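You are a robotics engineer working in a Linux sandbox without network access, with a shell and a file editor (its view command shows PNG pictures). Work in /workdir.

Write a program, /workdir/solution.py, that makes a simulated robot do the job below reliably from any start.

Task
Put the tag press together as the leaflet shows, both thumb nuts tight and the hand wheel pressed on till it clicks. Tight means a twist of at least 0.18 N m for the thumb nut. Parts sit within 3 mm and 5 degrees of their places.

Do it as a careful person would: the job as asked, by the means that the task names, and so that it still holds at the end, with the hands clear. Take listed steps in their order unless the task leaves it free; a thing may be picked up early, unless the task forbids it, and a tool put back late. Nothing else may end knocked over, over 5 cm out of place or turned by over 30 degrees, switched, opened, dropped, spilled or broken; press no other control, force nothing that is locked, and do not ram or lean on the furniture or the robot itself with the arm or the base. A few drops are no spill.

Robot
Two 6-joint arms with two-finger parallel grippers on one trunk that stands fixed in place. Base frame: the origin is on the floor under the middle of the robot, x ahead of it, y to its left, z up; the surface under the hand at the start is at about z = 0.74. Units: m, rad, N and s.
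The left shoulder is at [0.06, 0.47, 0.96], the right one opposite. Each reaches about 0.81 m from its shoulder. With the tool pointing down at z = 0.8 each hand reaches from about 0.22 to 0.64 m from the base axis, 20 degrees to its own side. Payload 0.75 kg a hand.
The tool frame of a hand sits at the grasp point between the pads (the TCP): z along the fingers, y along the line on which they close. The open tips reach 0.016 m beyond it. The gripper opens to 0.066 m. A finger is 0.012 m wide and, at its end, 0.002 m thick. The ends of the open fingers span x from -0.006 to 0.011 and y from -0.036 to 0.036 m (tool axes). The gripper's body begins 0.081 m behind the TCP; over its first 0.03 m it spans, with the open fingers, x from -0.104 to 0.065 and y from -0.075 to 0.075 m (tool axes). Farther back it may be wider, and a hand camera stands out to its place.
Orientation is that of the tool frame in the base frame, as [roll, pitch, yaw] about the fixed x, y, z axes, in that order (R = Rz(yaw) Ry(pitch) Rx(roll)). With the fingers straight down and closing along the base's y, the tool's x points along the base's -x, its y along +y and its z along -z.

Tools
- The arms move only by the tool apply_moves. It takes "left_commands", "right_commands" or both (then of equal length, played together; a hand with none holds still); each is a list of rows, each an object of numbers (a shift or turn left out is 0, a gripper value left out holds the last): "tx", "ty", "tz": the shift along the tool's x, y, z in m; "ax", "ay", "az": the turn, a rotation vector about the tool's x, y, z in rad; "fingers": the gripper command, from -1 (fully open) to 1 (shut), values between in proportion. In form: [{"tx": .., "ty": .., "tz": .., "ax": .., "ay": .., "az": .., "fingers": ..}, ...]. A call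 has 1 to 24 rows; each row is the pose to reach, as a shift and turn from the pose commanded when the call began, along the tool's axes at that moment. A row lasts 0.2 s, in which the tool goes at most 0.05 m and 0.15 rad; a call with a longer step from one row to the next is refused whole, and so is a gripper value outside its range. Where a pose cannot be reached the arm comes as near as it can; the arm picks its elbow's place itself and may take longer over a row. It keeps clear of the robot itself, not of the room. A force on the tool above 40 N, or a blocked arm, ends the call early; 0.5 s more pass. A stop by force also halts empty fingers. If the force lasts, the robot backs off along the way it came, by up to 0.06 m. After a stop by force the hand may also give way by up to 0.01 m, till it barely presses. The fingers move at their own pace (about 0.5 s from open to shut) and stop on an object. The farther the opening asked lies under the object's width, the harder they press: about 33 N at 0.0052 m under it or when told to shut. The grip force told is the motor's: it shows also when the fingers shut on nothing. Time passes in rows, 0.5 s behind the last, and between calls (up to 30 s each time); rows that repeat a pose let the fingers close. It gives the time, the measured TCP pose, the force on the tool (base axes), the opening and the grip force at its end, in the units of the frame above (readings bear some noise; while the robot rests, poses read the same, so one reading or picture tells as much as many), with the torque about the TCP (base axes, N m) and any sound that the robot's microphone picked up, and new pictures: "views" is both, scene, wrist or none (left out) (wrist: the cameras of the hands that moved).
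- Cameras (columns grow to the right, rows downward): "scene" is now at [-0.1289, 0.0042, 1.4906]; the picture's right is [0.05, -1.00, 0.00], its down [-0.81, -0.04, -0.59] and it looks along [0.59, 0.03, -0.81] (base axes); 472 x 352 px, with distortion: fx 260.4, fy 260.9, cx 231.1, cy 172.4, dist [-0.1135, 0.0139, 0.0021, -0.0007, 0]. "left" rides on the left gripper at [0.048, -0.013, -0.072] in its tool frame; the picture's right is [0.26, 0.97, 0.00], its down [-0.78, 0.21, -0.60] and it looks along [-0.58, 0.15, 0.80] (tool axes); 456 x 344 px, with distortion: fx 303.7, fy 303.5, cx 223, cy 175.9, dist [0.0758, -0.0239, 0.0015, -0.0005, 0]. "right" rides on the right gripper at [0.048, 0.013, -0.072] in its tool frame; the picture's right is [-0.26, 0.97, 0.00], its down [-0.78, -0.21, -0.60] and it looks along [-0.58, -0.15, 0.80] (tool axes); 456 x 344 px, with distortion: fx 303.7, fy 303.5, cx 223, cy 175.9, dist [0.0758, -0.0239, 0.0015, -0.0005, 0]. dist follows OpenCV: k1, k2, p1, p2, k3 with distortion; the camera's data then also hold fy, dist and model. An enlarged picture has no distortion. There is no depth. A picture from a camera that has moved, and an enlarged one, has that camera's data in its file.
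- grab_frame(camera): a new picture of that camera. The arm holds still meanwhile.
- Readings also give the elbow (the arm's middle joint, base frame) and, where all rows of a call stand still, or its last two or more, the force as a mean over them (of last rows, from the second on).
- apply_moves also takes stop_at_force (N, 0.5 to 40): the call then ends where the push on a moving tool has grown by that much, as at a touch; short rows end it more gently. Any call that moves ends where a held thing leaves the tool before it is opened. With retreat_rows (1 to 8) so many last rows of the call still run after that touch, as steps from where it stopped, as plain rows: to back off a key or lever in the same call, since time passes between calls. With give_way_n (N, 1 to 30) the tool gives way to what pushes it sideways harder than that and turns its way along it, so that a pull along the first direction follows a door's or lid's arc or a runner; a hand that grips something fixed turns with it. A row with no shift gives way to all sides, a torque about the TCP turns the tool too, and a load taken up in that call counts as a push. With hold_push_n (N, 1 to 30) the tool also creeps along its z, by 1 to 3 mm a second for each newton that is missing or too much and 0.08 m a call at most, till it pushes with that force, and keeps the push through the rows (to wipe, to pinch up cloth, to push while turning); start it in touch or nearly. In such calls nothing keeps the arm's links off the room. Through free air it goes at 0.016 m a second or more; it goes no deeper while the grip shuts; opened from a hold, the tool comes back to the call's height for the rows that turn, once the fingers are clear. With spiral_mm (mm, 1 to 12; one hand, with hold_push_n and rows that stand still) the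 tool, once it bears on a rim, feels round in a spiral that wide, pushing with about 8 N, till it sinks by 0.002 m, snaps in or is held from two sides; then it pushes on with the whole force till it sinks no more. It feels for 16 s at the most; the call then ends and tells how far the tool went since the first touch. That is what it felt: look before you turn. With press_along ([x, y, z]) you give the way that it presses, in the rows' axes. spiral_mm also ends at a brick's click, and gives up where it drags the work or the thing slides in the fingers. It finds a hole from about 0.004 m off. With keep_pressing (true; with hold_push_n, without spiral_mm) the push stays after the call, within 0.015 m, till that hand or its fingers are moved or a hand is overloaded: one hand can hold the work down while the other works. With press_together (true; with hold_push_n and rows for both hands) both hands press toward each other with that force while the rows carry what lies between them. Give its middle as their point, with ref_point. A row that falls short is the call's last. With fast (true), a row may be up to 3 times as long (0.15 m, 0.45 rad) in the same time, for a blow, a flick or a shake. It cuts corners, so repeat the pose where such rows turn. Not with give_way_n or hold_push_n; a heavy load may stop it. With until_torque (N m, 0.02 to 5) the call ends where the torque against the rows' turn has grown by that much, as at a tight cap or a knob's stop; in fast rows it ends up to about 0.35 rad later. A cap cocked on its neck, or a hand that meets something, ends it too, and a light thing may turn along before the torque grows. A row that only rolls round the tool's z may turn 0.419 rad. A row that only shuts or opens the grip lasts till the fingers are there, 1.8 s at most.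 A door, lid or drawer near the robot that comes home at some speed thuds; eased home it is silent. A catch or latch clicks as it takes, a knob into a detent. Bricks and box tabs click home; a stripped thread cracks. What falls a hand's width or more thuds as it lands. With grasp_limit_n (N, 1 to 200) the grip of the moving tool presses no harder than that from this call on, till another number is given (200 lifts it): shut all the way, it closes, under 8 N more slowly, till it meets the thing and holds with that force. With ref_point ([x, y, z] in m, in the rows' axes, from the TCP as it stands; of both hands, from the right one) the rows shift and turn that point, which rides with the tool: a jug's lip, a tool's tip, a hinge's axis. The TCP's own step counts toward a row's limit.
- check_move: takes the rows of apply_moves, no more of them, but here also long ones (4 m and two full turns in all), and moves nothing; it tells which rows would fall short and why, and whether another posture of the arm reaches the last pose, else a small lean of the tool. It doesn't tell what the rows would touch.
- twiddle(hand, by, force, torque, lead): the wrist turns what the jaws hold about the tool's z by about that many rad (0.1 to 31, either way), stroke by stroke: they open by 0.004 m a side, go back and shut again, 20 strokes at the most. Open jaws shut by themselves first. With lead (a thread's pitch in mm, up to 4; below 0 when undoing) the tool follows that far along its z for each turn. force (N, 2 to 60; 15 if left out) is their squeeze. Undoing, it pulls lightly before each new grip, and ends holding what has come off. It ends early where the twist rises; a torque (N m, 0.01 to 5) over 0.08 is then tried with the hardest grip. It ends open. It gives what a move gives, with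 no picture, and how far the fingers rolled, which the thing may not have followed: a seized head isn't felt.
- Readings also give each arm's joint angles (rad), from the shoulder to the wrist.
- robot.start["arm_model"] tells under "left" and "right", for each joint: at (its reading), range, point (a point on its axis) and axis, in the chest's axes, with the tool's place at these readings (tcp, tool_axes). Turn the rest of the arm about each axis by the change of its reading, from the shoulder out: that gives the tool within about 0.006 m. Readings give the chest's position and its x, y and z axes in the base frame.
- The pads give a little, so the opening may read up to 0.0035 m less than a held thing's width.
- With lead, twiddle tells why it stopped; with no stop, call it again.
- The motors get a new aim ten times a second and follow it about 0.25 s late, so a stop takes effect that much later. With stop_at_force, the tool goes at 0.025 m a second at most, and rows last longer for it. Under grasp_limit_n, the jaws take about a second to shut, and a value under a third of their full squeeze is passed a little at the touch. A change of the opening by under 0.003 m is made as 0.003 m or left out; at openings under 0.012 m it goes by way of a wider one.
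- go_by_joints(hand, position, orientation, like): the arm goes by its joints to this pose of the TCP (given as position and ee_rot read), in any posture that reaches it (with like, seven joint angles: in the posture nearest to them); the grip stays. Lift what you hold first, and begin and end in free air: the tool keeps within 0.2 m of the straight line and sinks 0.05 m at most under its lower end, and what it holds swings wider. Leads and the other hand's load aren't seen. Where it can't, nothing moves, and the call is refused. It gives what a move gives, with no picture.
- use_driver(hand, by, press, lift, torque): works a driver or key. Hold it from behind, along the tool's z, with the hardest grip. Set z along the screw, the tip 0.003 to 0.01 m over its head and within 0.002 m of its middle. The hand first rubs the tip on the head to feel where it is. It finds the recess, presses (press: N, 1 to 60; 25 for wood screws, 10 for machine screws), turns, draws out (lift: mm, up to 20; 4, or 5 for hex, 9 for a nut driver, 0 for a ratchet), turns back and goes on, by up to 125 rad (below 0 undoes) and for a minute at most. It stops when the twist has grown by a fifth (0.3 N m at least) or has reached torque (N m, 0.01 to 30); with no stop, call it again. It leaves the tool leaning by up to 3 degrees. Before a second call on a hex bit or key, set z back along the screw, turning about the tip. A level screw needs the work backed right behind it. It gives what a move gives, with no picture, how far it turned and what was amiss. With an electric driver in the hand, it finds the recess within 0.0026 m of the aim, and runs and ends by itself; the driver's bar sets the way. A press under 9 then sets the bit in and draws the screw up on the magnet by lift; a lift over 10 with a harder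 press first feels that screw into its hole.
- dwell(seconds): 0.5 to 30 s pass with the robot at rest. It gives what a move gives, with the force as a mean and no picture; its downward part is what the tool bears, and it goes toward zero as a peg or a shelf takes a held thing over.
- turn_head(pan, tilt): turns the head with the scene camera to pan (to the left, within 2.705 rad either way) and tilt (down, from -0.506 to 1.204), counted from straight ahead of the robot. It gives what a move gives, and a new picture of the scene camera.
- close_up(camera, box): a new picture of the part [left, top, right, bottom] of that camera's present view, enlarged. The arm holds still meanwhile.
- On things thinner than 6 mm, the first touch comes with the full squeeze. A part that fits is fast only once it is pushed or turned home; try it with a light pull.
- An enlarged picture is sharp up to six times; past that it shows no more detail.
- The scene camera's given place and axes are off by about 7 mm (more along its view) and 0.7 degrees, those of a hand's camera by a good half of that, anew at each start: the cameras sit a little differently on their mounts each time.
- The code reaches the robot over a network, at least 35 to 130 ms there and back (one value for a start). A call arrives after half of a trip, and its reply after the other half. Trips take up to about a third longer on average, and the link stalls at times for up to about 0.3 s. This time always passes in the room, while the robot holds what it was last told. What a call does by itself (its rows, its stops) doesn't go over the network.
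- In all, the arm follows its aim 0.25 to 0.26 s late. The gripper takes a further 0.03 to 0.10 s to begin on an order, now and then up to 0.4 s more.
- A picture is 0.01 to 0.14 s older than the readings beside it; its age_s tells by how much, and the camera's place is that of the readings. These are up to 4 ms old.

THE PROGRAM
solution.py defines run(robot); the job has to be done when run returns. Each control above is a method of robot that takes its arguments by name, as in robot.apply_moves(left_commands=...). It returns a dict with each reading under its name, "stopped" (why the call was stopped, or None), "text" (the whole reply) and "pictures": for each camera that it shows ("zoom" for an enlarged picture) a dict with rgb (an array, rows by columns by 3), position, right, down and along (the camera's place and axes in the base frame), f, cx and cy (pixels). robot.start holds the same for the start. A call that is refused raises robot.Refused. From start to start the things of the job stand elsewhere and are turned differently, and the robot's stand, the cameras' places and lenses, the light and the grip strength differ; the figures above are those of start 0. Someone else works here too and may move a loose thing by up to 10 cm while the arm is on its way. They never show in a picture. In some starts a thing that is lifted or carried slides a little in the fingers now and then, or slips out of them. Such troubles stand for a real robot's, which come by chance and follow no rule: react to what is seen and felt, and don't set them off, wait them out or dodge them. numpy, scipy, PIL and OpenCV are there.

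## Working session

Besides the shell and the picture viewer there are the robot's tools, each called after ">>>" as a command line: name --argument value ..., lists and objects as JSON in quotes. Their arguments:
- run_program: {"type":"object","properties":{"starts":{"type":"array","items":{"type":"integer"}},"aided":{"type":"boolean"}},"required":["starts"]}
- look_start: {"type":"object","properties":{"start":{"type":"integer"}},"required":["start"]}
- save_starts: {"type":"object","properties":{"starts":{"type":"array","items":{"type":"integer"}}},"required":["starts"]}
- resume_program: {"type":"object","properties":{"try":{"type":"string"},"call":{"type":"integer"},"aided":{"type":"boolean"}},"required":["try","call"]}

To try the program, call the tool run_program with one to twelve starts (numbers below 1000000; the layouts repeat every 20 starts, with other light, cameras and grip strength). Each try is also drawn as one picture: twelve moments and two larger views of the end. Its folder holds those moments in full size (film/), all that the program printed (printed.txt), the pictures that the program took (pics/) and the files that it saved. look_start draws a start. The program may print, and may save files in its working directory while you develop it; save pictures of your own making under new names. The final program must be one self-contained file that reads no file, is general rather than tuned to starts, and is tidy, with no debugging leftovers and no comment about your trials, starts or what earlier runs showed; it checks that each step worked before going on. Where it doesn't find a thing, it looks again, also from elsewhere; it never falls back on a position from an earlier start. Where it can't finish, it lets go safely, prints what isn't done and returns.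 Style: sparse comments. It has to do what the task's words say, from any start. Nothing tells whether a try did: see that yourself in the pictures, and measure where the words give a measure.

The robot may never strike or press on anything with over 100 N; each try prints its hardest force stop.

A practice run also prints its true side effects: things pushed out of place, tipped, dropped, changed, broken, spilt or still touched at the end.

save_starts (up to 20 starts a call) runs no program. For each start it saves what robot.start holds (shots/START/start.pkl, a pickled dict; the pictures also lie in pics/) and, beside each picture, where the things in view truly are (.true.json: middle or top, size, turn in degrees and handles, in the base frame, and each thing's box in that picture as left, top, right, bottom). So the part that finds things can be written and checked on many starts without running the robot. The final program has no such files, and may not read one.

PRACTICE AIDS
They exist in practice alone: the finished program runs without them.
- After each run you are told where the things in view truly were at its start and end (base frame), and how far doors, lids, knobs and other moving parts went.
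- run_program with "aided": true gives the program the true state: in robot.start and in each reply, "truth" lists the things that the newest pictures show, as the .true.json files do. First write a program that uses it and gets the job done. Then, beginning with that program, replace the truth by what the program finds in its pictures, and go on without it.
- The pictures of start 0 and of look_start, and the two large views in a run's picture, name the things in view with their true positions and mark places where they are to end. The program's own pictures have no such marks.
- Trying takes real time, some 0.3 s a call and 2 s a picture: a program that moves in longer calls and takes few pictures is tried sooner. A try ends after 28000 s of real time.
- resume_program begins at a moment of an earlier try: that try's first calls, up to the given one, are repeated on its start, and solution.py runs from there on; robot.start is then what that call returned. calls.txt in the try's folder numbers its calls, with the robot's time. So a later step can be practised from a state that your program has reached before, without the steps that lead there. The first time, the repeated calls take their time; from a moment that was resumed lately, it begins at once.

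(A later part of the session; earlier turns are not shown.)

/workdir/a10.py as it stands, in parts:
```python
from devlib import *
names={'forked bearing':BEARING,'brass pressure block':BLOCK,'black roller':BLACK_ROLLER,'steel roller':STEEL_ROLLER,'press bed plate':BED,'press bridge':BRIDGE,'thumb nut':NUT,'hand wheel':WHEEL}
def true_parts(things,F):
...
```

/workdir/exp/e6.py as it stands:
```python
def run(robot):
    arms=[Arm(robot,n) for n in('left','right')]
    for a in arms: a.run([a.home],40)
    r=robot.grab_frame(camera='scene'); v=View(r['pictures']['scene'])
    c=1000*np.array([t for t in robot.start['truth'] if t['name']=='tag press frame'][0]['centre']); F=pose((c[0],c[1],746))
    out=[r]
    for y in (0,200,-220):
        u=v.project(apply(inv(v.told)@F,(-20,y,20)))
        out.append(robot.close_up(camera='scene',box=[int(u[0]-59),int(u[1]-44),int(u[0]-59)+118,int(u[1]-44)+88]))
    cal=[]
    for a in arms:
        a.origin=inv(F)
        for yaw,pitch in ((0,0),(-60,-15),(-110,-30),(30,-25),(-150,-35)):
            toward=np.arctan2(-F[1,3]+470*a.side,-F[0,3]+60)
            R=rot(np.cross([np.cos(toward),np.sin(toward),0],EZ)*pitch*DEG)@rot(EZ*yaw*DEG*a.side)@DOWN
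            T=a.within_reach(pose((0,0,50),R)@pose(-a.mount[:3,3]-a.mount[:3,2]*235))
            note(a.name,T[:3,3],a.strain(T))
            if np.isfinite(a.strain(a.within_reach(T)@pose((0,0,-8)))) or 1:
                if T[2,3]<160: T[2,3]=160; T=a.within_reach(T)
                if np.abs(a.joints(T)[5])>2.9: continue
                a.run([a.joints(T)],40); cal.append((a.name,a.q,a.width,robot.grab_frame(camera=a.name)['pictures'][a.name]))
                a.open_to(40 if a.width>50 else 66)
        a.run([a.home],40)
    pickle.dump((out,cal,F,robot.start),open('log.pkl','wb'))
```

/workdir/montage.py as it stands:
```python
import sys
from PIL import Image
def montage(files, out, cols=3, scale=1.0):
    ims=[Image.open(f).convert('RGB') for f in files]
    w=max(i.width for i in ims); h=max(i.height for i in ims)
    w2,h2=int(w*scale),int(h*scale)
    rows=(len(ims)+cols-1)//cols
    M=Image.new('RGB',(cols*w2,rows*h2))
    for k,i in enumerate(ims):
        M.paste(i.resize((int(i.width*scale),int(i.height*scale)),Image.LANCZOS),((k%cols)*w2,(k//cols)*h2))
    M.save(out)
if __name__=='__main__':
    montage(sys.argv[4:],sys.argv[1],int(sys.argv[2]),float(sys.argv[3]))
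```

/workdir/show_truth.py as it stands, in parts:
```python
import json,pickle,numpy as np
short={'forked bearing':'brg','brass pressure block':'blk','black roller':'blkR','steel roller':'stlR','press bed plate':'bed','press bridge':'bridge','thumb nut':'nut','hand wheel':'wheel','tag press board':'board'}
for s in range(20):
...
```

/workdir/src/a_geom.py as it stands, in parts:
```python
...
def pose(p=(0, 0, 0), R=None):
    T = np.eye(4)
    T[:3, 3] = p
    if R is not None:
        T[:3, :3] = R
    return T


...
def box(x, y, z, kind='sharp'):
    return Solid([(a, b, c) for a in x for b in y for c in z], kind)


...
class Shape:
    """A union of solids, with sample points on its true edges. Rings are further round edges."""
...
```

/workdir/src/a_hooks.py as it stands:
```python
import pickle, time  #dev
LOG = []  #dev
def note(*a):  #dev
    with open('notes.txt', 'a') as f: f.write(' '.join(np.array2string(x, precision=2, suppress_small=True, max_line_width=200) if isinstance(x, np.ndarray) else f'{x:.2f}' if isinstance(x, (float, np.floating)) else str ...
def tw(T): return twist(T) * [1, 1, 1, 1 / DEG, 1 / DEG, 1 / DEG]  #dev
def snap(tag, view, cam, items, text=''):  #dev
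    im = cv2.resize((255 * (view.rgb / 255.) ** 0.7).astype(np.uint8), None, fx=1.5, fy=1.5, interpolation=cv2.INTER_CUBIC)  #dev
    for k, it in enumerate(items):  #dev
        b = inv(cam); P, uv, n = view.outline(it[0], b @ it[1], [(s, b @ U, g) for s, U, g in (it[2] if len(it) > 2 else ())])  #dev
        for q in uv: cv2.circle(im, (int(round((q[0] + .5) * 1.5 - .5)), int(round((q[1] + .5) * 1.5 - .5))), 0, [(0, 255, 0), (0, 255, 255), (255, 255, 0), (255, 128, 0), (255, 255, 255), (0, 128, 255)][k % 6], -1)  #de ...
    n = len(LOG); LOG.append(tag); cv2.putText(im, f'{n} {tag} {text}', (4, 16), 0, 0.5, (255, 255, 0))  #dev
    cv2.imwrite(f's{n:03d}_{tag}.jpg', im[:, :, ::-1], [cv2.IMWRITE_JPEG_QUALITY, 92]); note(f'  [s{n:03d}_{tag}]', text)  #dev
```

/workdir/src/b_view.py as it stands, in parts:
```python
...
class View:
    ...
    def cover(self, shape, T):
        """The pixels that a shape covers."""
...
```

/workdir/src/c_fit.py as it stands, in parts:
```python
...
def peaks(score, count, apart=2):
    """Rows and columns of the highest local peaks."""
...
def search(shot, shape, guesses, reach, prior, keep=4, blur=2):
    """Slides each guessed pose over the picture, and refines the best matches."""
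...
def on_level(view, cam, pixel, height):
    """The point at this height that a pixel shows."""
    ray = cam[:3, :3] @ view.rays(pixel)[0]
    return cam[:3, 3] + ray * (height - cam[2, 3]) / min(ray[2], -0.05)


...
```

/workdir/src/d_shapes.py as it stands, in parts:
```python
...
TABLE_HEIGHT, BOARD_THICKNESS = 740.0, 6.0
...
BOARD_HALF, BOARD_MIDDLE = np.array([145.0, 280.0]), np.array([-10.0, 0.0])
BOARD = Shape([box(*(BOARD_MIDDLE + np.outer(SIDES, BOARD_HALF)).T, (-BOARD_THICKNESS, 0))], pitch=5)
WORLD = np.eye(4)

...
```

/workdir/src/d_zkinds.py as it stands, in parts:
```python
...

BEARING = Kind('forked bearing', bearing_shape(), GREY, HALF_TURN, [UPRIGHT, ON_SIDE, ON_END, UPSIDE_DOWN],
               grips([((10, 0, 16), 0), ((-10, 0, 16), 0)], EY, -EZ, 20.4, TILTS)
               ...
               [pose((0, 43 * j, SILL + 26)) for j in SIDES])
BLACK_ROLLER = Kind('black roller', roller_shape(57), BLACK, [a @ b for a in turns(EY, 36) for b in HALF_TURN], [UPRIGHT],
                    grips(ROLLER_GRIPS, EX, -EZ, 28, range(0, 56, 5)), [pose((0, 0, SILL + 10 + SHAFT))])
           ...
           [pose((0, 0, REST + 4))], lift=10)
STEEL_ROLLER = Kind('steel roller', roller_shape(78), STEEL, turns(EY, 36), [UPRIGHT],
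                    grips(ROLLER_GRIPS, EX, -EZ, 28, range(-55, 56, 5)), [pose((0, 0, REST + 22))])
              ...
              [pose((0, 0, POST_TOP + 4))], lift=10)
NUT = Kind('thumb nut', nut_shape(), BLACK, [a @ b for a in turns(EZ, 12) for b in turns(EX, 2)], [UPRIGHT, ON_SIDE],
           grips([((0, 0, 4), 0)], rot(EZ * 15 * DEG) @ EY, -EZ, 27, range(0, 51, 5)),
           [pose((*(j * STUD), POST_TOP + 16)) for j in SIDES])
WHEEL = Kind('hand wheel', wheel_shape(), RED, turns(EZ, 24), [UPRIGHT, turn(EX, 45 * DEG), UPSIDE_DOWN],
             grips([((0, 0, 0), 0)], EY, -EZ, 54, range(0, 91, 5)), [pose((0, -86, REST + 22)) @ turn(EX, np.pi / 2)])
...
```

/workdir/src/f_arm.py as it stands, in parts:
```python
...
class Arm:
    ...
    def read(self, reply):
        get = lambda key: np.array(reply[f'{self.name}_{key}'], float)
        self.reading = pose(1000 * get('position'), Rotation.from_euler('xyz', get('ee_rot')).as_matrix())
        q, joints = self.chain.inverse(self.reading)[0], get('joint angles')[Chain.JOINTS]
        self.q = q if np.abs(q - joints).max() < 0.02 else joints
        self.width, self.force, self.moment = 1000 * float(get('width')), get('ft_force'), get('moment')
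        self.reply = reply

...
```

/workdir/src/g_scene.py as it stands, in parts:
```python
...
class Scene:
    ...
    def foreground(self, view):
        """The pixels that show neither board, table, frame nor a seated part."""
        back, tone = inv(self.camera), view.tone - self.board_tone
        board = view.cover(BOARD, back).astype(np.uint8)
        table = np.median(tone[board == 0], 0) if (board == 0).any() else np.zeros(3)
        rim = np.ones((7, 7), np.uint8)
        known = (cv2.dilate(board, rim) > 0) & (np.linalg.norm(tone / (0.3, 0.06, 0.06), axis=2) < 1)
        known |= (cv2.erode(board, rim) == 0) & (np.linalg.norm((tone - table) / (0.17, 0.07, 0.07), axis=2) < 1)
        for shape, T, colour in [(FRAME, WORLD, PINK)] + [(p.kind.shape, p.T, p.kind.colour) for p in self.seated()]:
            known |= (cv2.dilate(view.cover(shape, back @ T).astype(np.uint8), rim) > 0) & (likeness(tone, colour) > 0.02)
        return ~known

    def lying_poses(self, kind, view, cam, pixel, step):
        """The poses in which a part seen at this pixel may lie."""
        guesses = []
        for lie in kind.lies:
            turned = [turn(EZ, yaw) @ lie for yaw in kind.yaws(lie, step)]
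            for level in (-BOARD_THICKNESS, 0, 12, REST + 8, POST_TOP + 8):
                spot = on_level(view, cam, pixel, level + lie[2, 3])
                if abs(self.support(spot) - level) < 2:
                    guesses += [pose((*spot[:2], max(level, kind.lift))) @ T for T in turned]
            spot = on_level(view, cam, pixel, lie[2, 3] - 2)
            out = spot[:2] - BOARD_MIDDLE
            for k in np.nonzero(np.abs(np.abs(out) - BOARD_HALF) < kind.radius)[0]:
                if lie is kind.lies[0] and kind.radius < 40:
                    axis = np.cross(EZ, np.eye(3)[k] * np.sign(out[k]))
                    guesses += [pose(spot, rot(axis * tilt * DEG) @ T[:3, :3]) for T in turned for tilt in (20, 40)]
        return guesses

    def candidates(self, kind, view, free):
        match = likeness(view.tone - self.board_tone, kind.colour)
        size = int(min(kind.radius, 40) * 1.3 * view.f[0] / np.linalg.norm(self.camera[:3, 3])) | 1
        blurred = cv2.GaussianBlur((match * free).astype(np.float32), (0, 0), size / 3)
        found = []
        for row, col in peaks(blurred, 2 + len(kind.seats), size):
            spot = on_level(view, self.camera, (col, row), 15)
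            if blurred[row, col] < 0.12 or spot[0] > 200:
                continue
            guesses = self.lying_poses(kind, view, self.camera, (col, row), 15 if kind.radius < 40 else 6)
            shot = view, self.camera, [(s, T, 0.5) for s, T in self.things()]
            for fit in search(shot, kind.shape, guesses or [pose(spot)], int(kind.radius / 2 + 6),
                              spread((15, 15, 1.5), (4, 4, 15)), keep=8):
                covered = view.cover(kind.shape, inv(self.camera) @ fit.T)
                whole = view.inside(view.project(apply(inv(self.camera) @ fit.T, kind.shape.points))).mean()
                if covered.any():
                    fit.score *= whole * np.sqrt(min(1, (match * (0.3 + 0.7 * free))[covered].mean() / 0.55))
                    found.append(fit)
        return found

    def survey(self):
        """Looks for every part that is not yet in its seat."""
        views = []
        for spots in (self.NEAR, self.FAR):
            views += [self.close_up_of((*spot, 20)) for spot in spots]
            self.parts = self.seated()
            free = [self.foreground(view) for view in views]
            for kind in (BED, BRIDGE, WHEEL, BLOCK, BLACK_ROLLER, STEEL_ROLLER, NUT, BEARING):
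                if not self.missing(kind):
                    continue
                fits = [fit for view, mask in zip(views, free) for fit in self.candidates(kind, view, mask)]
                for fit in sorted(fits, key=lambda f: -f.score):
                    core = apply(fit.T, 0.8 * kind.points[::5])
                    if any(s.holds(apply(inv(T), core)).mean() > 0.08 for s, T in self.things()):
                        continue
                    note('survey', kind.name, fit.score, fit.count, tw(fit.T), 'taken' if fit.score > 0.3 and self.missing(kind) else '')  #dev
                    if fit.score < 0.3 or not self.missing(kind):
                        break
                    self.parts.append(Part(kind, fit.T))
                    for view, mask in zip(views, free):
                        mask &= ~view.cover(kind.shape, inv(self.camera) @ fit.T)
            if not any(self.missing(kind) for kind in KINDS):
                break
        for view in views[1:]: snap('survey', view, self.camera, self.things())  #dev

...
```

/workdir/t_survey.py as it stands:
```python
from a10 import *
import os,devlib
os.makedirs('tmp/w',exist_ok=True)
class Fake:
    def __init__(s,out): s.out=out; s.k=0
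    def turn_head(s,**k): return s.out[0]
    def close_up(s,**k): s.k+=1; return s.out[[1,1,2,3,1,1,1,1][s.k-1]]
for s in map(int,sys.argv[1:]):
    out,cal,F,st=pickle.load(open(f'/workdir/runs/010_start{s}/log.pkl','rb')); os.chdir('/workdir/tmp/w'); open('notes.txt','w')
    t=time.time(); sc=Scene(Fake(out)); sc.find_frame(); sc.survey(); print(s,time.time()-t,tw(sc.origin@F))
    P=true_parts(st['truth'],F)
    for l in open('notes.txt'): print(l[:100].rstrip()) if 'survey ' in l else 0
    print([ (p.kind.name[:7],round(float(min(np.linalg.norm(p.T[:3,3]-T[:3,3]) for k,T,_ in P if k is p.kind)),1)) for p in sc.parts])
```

```bash
cd /workdir && python3 - <<'E'
import json,glob
for s in range(20):
    T={}
    for f in glob.glob(f'shots/{s}/pics/*.true.json'):
        for t in json.load(open(f))['things']: T[t['name']]=t
    c=T['tag press frame']['centre']
    print(s,[(k[-7:],[round(1000*(a-b)) for a,b in zip(t['centre'],c)],t.get('size'),t.get('yaw'),t.get('tilt')) for k,t in T.items() if 'leaf' in k or 'towel' in k or k not in('forked bearing','brass pressure block','black roller','steel roller','press bed plate','press bridge','thumb nut','hand wheel','tag press board','tag press frame')])
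s=open('src/g_scene.py').read()
s=s.replace("BLACK_ROLLER, STEEL_ROLLER, NUT, BEARING):","BLACK_ROLLER, NUT, BEARING, STEEL_ROLLER):")
s=s.replace("        return ~known\n","        return ~known & view.cover(WORK_AREA, back)\n")
s=s.replace("peaks(blurred, 2 + len(kind.seats), size)","peaks(blurred, 3 + len(kind.seats), size)")
s=s.replace("""            spot = on_level(view, self.camera, (col, row), 15)
            if blurred[row, col] < 0.12 or spot[0] > 200:
                continue
""","""            if blurred[row, col] < 0.12:
                break
""")
s=s.replace("search(shot, kind.shape, guesses or [pose(spot)], ","search(shot, kind.shape, guesses or [WORLD], ")
open('src/g_scene.py','w').write(s)
s=open('src/d_shapes.py').read()
s=s.replace("WORLD = np.eye(4)","WORK_AREA = Shape([box((-400, 165), (-700, 700), (-BOARD_THICKNESS, 0), 'plain')])\nWORLD = np.eye(4)")
open('src/d_shapes.py','w').write(s)
E
python3 t_survey.py 0 7 13 16 18 | grep -v taken
```

```text
0 []
1 [('a towel', [193, 437, -45], None, None, None), ('leaflet', [252, 12, 66], [0.42, 0.193, 0.265], -90.0, 0)]
2 [('a towel', [193, 437, -45], None, None, None), ('leaflet', [280, -4, 66], [0.42, 0.193, 0.265], -84.0, 0)]
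3 []
4 [('leaflet', [277, -27, 66], [0.42, 0.193, 0.265], -93.0, 0)]
5 [('a towel', [193, 437, -45], None, None, None), ('leaflet', [271, 2, 66], [0.42, 0.193, 0.265], -93.0, 0)]
6 []
7 []
8 [('leaflet', [278, -16, 66], [0.42, 0.193, 0.265], -83.0, 0)]
9 [('leaflet', [273, 28, 66], [0.42, 0.193, 0.265], -86.0, 0)]
10 [('leaflet', [266, -22, 66], [0.42, 0.193, 0.265], -91.0, 0)]
11 [('a towel', [193, 437, -45], None, None, None)]
12 [('leaflet', [265, 0, 66], [0.42, 0.193, 0.265], -89.0, 0), ('a towel', [193, 437, -45], None, None, None)]
13 [('a towel', [193, 437, -45], None, None, None), ('leaflet', [287, 15, 66], [0.42, 0.193, 0.265], -84.0, 0)]
14 [('leaflet', [263, -10, 66], [0.42, 0.193, 0.265], -94.0, 0)]
15 [('leaflet', [277, -24, 66], [0.42, 0.193, 0.265], -85.0, 0)]
16 []
17 []
18 []
19 [('leaflet', [285, -13, 66], [0.42, 0.193, 0.265], -86.0, 0), ('a towel', [193, 437, -45], None, None, None)]
0 9.389633893966675 [ 1.21 10.44  0.    0.    0.    0.68]
survey bed plate 0.10 333 [ 40.75 178.61  13.33  -0.47   5.46  97.68]
survey bridge 0.06 282 [ 145.69 -162.59   14.5     2.48   -3.34  175.23]
survey black roller 0.20 247 [-158.49   48.56   13.59    0.09    0.      0.01]
survey thumb nut 0.47 184 [160.55 377.11   5.7  -10.3   38.03  22.69]
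survey forked bearing 0.27 367 [  28.01  170.51    9.79   -9.62 -124.   -122.01]
survey steel roller 0.24 292 [ 67.75 398.91  13.53  -0.09  -0.3  155.82]
[('bed pla', 0.8), ('bridge', 0.8), ('hand wh', 8.1), ('brass b', 0.6), ('brass b', 0.7), ('black r', 0.9), ('thumb n', 0.8), ('thumb n', 0.8), ('forked ', 0.6), ('forked ', 0.5), ('steel r', 2.1)]
7 8.891593217849731 [-0.47 -7.47  0.    0.    0.   -0.72]
survey black roller 0.16 162 [  82.95 -240.55   13.9    -2.84   -0.04    2.41]
survey thumb nut 0.36 160 [158.54 376.51   6.09  -5.29  40.46  40.75]
survey forked bearing 0.24 368 [ 27.62 171.2   15.79 -71.07  59.88  70.39]
survey steel roller 0.19 249 [ 67.57 398.89  13.43   0.15   0.66 155.25]
[('bed pla', 1.0), ('bridge', 1.5), ('hand wh', 0.2), ('brass b', 0.5), ('brass b', 1.8), ('black r', 1.5), ('thumb n', 0.5), ('thumb n', 0.8), ('forked ', 0.4), ('forked ', 0.8), ('steel r', 1.8)]
13 12.35626220703125 [-4.48 -0.06  0.    0.    0.   -0.09]
survey bed plate 0.09 333 [ 32.24 182.51  13.36  -0.28   2.86  88.3 ]
survey bridge 0.07 280 [-137.18  -39.02   13.82   -0.65   -0.42    0.05]
survey brass block 0.30 289 [ -20.11 -118.33   15.94  -45.68   74.7    53.63]
survey black roller 0.19 184 [-245.44 -300.75   13.74    2.56   -0.03    1.3 ]
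survey thumb nut 0.23 76 [ 129.71 -548.34   13.91   37.87  103.51  104.32]
survey forked bearing 0.23 385 [ 20.29 169.53  15.97  68.69  71.79 -69.11]
survey steel roller 0.28 212 [-168.96  -13.96   13.71   -2.71    0.09   -1.69]
[('bed pla', 2.4), ('bridge', 1.0), ('hand wh', 0.2), ('brass b', 0.8), ('brass b', 7.0), ('black r', 2.0), ('thumb n', 0.3), ('thumb n', 632.0), ('forked ', 0.6), ('forked ', 0.6), ('steel r', 0.9)]
16 10.39832592010498 [-4.54 -5.08  0.    0.    0.   -0.26]
survey bed plate 0.10 333 [ 35.88 182.49  13.17   7.04   8.46  89.03]
survey black roller 0.17 83 [ 127.79 -539.78   13.66   -0.23   -0.16   66.06]
survey thumb nut 0.45 156 [152.95 383.16   6.28 -12.91  40.27  25.87]
survey forked bearing 0.22 369 [ 17.5  169.64  15.93 -69.33  67.01  71.4 ]
survey steel roller 0.21 287 [-178.98 -213.42   13.43   -0.17    5.22 -178.11]
[('bed pla', 2.4), ('bridge', 0.8), ('hand wh', 0.3), ('brass b', 0.4), ('brass b', 0.6), ('black r', 0.6), ('thumb n', 1.5), ('thumb n', 0.3), ('forked ', 0.4), ('forked ', 0.2), ('steel r', 0.9)]
18 12.764946460723877 [2.88 9.21 0.   0.   0.   0.18]
survey bed plate 0.12 304 [ 36.07 178.91  12.92  11.1    3.78  94.87]
survey bridge 0.07 263 [ 144.13 -208.19   14.62    1.83   -1.45    2.3 ]
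survey black roller 0.21 266 [ -99.32 -185.38   13.28   -0.99   -0.56   64.83]
survey thumb nut 0.36 159 [158.57 374.79   6.09  -7.04  41.28  39.03]
survey forked bearing 0.25 386 [ 20.17 169.1   16.15  69.11  69.08 -69.81]
survey steel roller 0.24 290 [ 73.33 400.99  13.5    0.42   1.55 149.1 ]
[('bed pla', 2.0), ('bridge', 0.6), ('hand wh', 0.3), ('brass b', 0.7), ('brass b', 7.6), ('black r', 0.5), ('thumb n', 0.6), ('thumb n', 0.5), ('forked ', 0.6), ('forked ', 0.9), ('steel r', 1.0)]
```

```bash
cd /workdir && python3 - <<'E'
s=open('src/g_scene.py').read()
s=s.replace("""                if covered.any():
                    fit.score *= whole * np.sqrt(min(1, (match * (0.3 + 0.7 * free))[covered].mean() / 0.55))
""","""                around = (cv2.dilate(covered.astype(np.uint8), np.ones((13, 13), np.uint8)) > 0) & ~covered
                if covered.any():
                    fit.score *= whole * np.sqrt(min(1, (match * (0.3 + 0.7 * free))[covered].mean() / 0.55))
                    fit.score *= 1 - (match * free)[around].mean()
""")
open('src/g_scene.py','w').write(s)
E
python3 t_survey.py 0 13 | grep -i 'nut\|block\|steel'; python3 -c "
import cv2,glob,numpy as np
f=sorted(glob.glob('tmp/w/s*survey.jpg')); print(f)
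"; python3 t_survey.py 18 | grep block; python3 montage.py tmp/a.png 2 1 tmp/w/s005_survey.jpg tmp/w/s002_survey.jpg
```

```text
survey brass block 0.71 325 [ -66.97 -249.49    8.74   -0.13    0.27   75.69] taken
survey brass block 0.60 294 [  22.56 -109.22    9.53   -1.81   -0.47    8.4 ] taken
survey thumb nut 0.62 188 [ -51.8  -181.18    8.04   -0.3     1.07    5.43] taken
survey thumb nut 0.52 188 [-153.9    68.12    7.93    1.62    1.18   -0.79] taken
survey thumb nut 0.42 184 [160.55 377.11   5.7  -10.3   38.03  22.69]
survey steel roller 0.46 277 [ 24.78 176.63  14.17   3.62   0.23   3.28] taken
survey steel roller 0.17 286 [116.72 449.06  14.55  -0.21  -0.42 126.5 ]
[('bed pla', 0.8), ('bridge', 0.8), ('hand wh', 8.1), ('brass b', 0.6), ('brass b', 0.7), ('black r', 0.9), ('thumb n', 0.8), ('thumb n', 0.9), ('forked ', 0.5), ('forked ', 0.6), ('steel r', 2.1)]
survey brass block 0.71 296 [  -6.21 -117.01    8.73    0.08   -0.95   62.49] taken
survey brass block 0.62 280 [-179.2  -247.61    9.74   69.35   68.94   70.02] taken
survey brass block 0.25 289 [ -20.11 -118.33   15.94  -45.68   74.7    53.63]
survey thumb nut 0.67 187 [  57.16 -249.      7.75    1.04    0.6    22.72] taken
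survey thumb nut 0.46 147 [158.75 374.72   6.13 -12.68  39.7   25.04] taken
survey thumb nut 0.15 92 [-93.65 246.97  13.98  89.79  16.77  16.6 ]
survey steel roller 0.48 278 [ 25.46 174.58  13.23   0.24  -0.01   0.24] taken
survey steel roller 0.27 212 [-168.96  -13.96   13.71   -2.71    0.09   -1.69]
[('bed pla', 2.4), ('bridge', 1.0), ('hand wh', 0.2), ('brass b', 0.8), ('brass b', 7.0), ('black r', 2.0), ('thumb n', 0.3), ('thumb n', 632.0), ('forked ', 0.5), ('forked ', 0.6), ('steel r', 0.9)]
['tmp/w/s001_survey.jpg', 'tmp/w/s002_survey.jpg', 'tmp/w/s003_survey.jpg', 'tmp/w/s004_survey.jpg', 'tmp/w/s005_survey.jpg', 'tmp/w/s006_survey.jpg', 'tmp/w/s007_survey.jpg', 'tmp/w/s008_survey.jpg', 'tmp/w/s009_survey.jpg', 'tmp/w/s010_survey.jpg', 'tmp/w/s011_survey.jpg', 'tmp/w/s013_survey.jpg', 'tmp/w/s014_survey.jpg']
survey brass block 0.80 306 [-136.43  -53.34    8.84   -1.69    0.51   85.48] taken
survey brass block 0.60 287 [ -69.21 -317.68    8.92   -0.39   -1.07  102.26] taken
```

View /workdir/tmp/a.png

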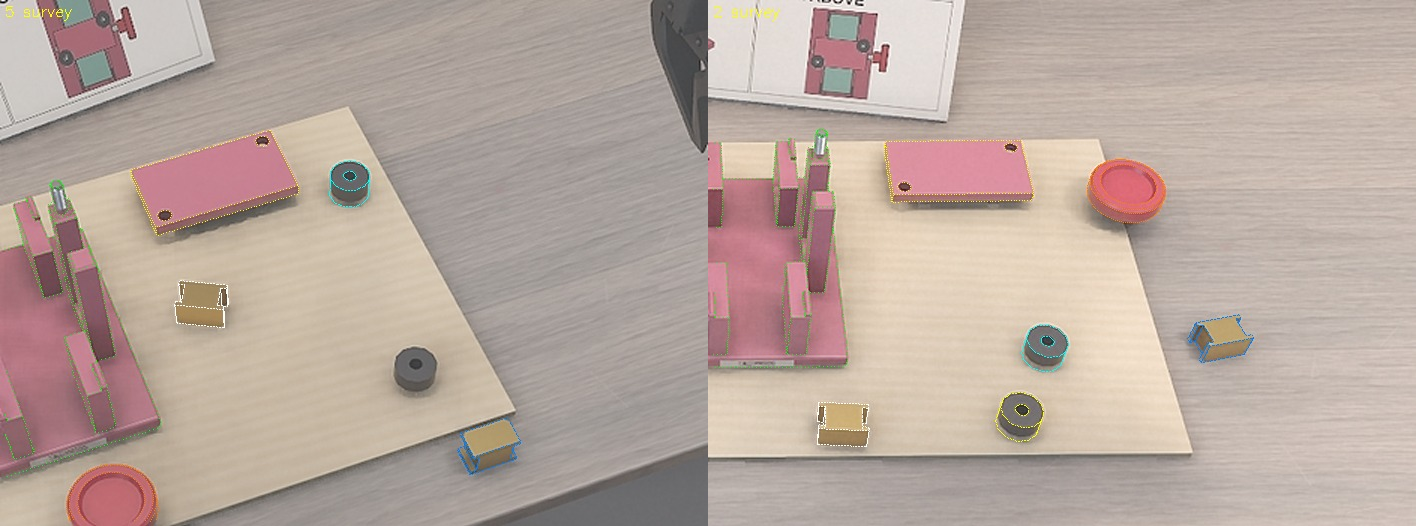

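```bash
cd /workdir && python3 - <<'E'
s=open('src/g_scene.py').read()
s=s.replace("max(level, kind.lift))","level or kind.lift)")
s=s.replace("""            for k in np.nonzero(np.abs(np.abs(out) - BOARD_HALF) < kind.radius)[0]:
                if lie is kind.lies[0] and kind.radius < 40:
""","""            beyond = np.abs(out) - BOARD_HALF
            for k in np.nonzero(beyond > -kind.radius)[0]:
                if lie is kind.lies[0] and beyond.max() < kind.radius < 40:
""")
s=s.replace("""        blurred = cv2.GaussianBlur((match * free).astype(np.float32), (0, 0), size / 3)
""","""        near, far = (cv2.GaussianBlur((match * free).astype(np.float32), (0, 0), size / k) for k in (3, 1))
        blurred = near - 1.5 * far
""")
s=s.replace("peaks(blurred, 3 + len(kind.seats), size)","peaks(blurred, 4 + len(kind.seats), size)").replace("if blurred[row, col] < 0.12:","if blurred[row, col] < 0.05:")
open('src/g_scene.py','w').write(s)
E
python3 t_survey.py 0 7 13 16 18 | grep -v taken | cut -c1-250
```

```text
0 9.934821367263794 [ 1.21 10.44  0.    0.    0.    0.68]
survey bed plate 0.07 333 [ 41.16 178.72  13.27  -0.94   5.15  97.69]
survey bridge 0.04 282 [ 145.69 -162.59   14.5     2.48   -3.34  175.23]
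survey black roller 0.18 248 [-154.76   49.8     7.66   -0.19    0.     -0.16]
survey thumb nut 0.21 169 [-108.55  261.81   14.08   87.06   26.89   26.49]
survey forked bearing 0.25 367 [  28.01  170.53    9.77   -9.44 -123.8  -122.08]
survey steel roller 0.16 292 [ 72.9  402.37   7.73  -0.23  -1.04 156.06]
[('bed pla', 0.4), ('bridge', 0.8), ('hand wh', 5.9), ('brass b', 0.6), ('brass b', 0.7), ('black r', 0.9), ('thumb n', 0.9), ('thumb n', 7.2), ('forked ', 0.6), ('forked ', 0.5), ('steel r', 2.1)]
7 10.865453958511353 [-0.47 -7.47  0.    0.    0.   -0.72]
survey black roller 0.16 162 [  82.95 -240.55   13.9    -2.84   -0.04    2.41]
survey thumb nut 0.21 173 [ 58.45 370.59   8.29  86.81  24.56  23.35]
survey forked bearing 0.20 368 [ 17.4  170.    15.56 -68.71  65.63  74.3 ]
survey steel roller 0.17 156 [-165.99  -19.19    7.62    0.03    1.52  179.47]
[('bed pla', 0.9), ('bridge', 1.5), ('hand wh', 0.2), ('brass b', 0.5), ('brass b', 1.7), ('black r', 1.5), ('thumb n', 0.5), ('thumb n', 1.2), ('forked ', 0.3), ('forked ', 0.8), ('steel r', 1.8)]
13 14.817400693893433 [-4.48 -0.06  0.    0.    0.   -0.09]
survey bed plate 0.06 333 [ 32.5  196.52  13.    -0.07   2.4   88.59]
survey bridge 0.07 280 [-137.18  -39.02   13.82   -0.65   -0.42    0.05]
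survey hand wheel 0.06 238 [-107.59   16.76   23.07   41.45   38.8    80.75]
survey brass block 0.25 289 [ -20.11 -118.33   15.94  -45.68   74.7    53.63]
survey black roller 0.17 244 [  46.74 -263.24   13.81    0.66    3.73  160.42]
survey thumb nut 0.26 110 [ 130.37 -534.58    7.87   29.04  127.24   99.34]
survey forked bearing 0.21 385 [ 20.37 169.56  15.89  68.71  71.94 -68.99]
survey steel roller 0.27 210 [-165.52  -14.15    7.86   -2.02    0.03   -1.27]
[('bed pla', 2.3), ('bridge', 1.0), ('hand wh', 0.2), ('brass b', 0.8), ('brass b', 0.3), ('black r', 2.0), ('thumb n', 0.3), ('thumb n', 0.4), ('forked ', 0.5), ('forked ', 0.6), ('steel r', 1.0)]
16 14.381646156311035 [-4.54 -5.08  0.    0.    0.   -0.26]
survey bed plate 0.06 284 [ 39.85 131.02  13.77  -0.67   2.75  95.06]
survey black roller 0.16 71 [  83.53 -527.59    7.17    3.6     2.53   76.14]
survey thumb nut 0.24 159 [-108.98  126.28   14.39   90.05    9.88    9.52]
survey forked bearing 0.23 389 [ 180.71 -156.27    4.48    3.95  122.51  116.73]
survey steel roller 0.23 285 [ 177.24 -159.48    7.96    0.21    2.46  169.66]
[('bed pla', 2.2), ('bridge', 0.7), ('hand wh', 0.3), ('brass b', 0.4), ('brass b', 0.6), ('black r', 0.7), ('thumb n', 0.3), ('thumb n', 1.5), ('forked ', 0.4), ('forked ', 0.3), ('steel r', 1.0)]
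18 16.63224697113037 [2.88 9.21 0.   0.   0.   0.18]
survey bed plate 0.08 304 [ 32.05 178.82  13.27   5.1   -2.91  94.86]
survey black roller 0.20 266 [ -99.39 -185.39   13.17   -1.01   -0.49   64.33]
survey thumb nut 0.20 159 [-95.38 254.3   14.09  86.85  20.39  21.66]
survey forked bearing 0.30 511 [-188.97 -236.     23.8     0.15  -32.23    0.21]
survey steel roller 0.18 296 [ 72.94 401.78   7.63  -0.18  -0.89 156.26]
[('bed pla', 2.0), ('bridge', 0.6), ('hand wh', 8.5), ('brass b', 0.7), ('brass b', 0.8), ('black r', 2.2), ('thumb n', 0.3), ('thumb n', 0.6), ('forked ', 0.6), ('forked ', 0.9), ('steel r', 1.0)]
```

```bash
cd /workdir
ls src; cat src/g_scene.py | head -20
```

```text
a_geom.py
a_hooks.py
b_view.py
c_fit.py
d_shapes.py
d_zkinds.py
e_kin.py
f_arm.py
g_scene.py


# ---------------------------------------------------------------- finding things with the scene camera

class Scene:
    """Where everything is. The frame's axes serve as the world's: the board's top is at height 0."""
    NEAR = (-20, 0), (-20, 200), (-20, -220)
    FAR = (-230, 230), (-230, -230), (0, 480), (0, -480)

    def __init__(self, robot):
        self.robot, self.parts = robot, []
        self.origin = self.wide = self.camera = self.board_tone = None

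    def things(self, *skip):
        return [(FRAME, WORLD)] + [(p.kind.shape, p.T) for p in self.parts if p not in skip]

    def seated(self):
        return [p for p in self.parts if p.seat is not None]

    def support(self, xy):
```

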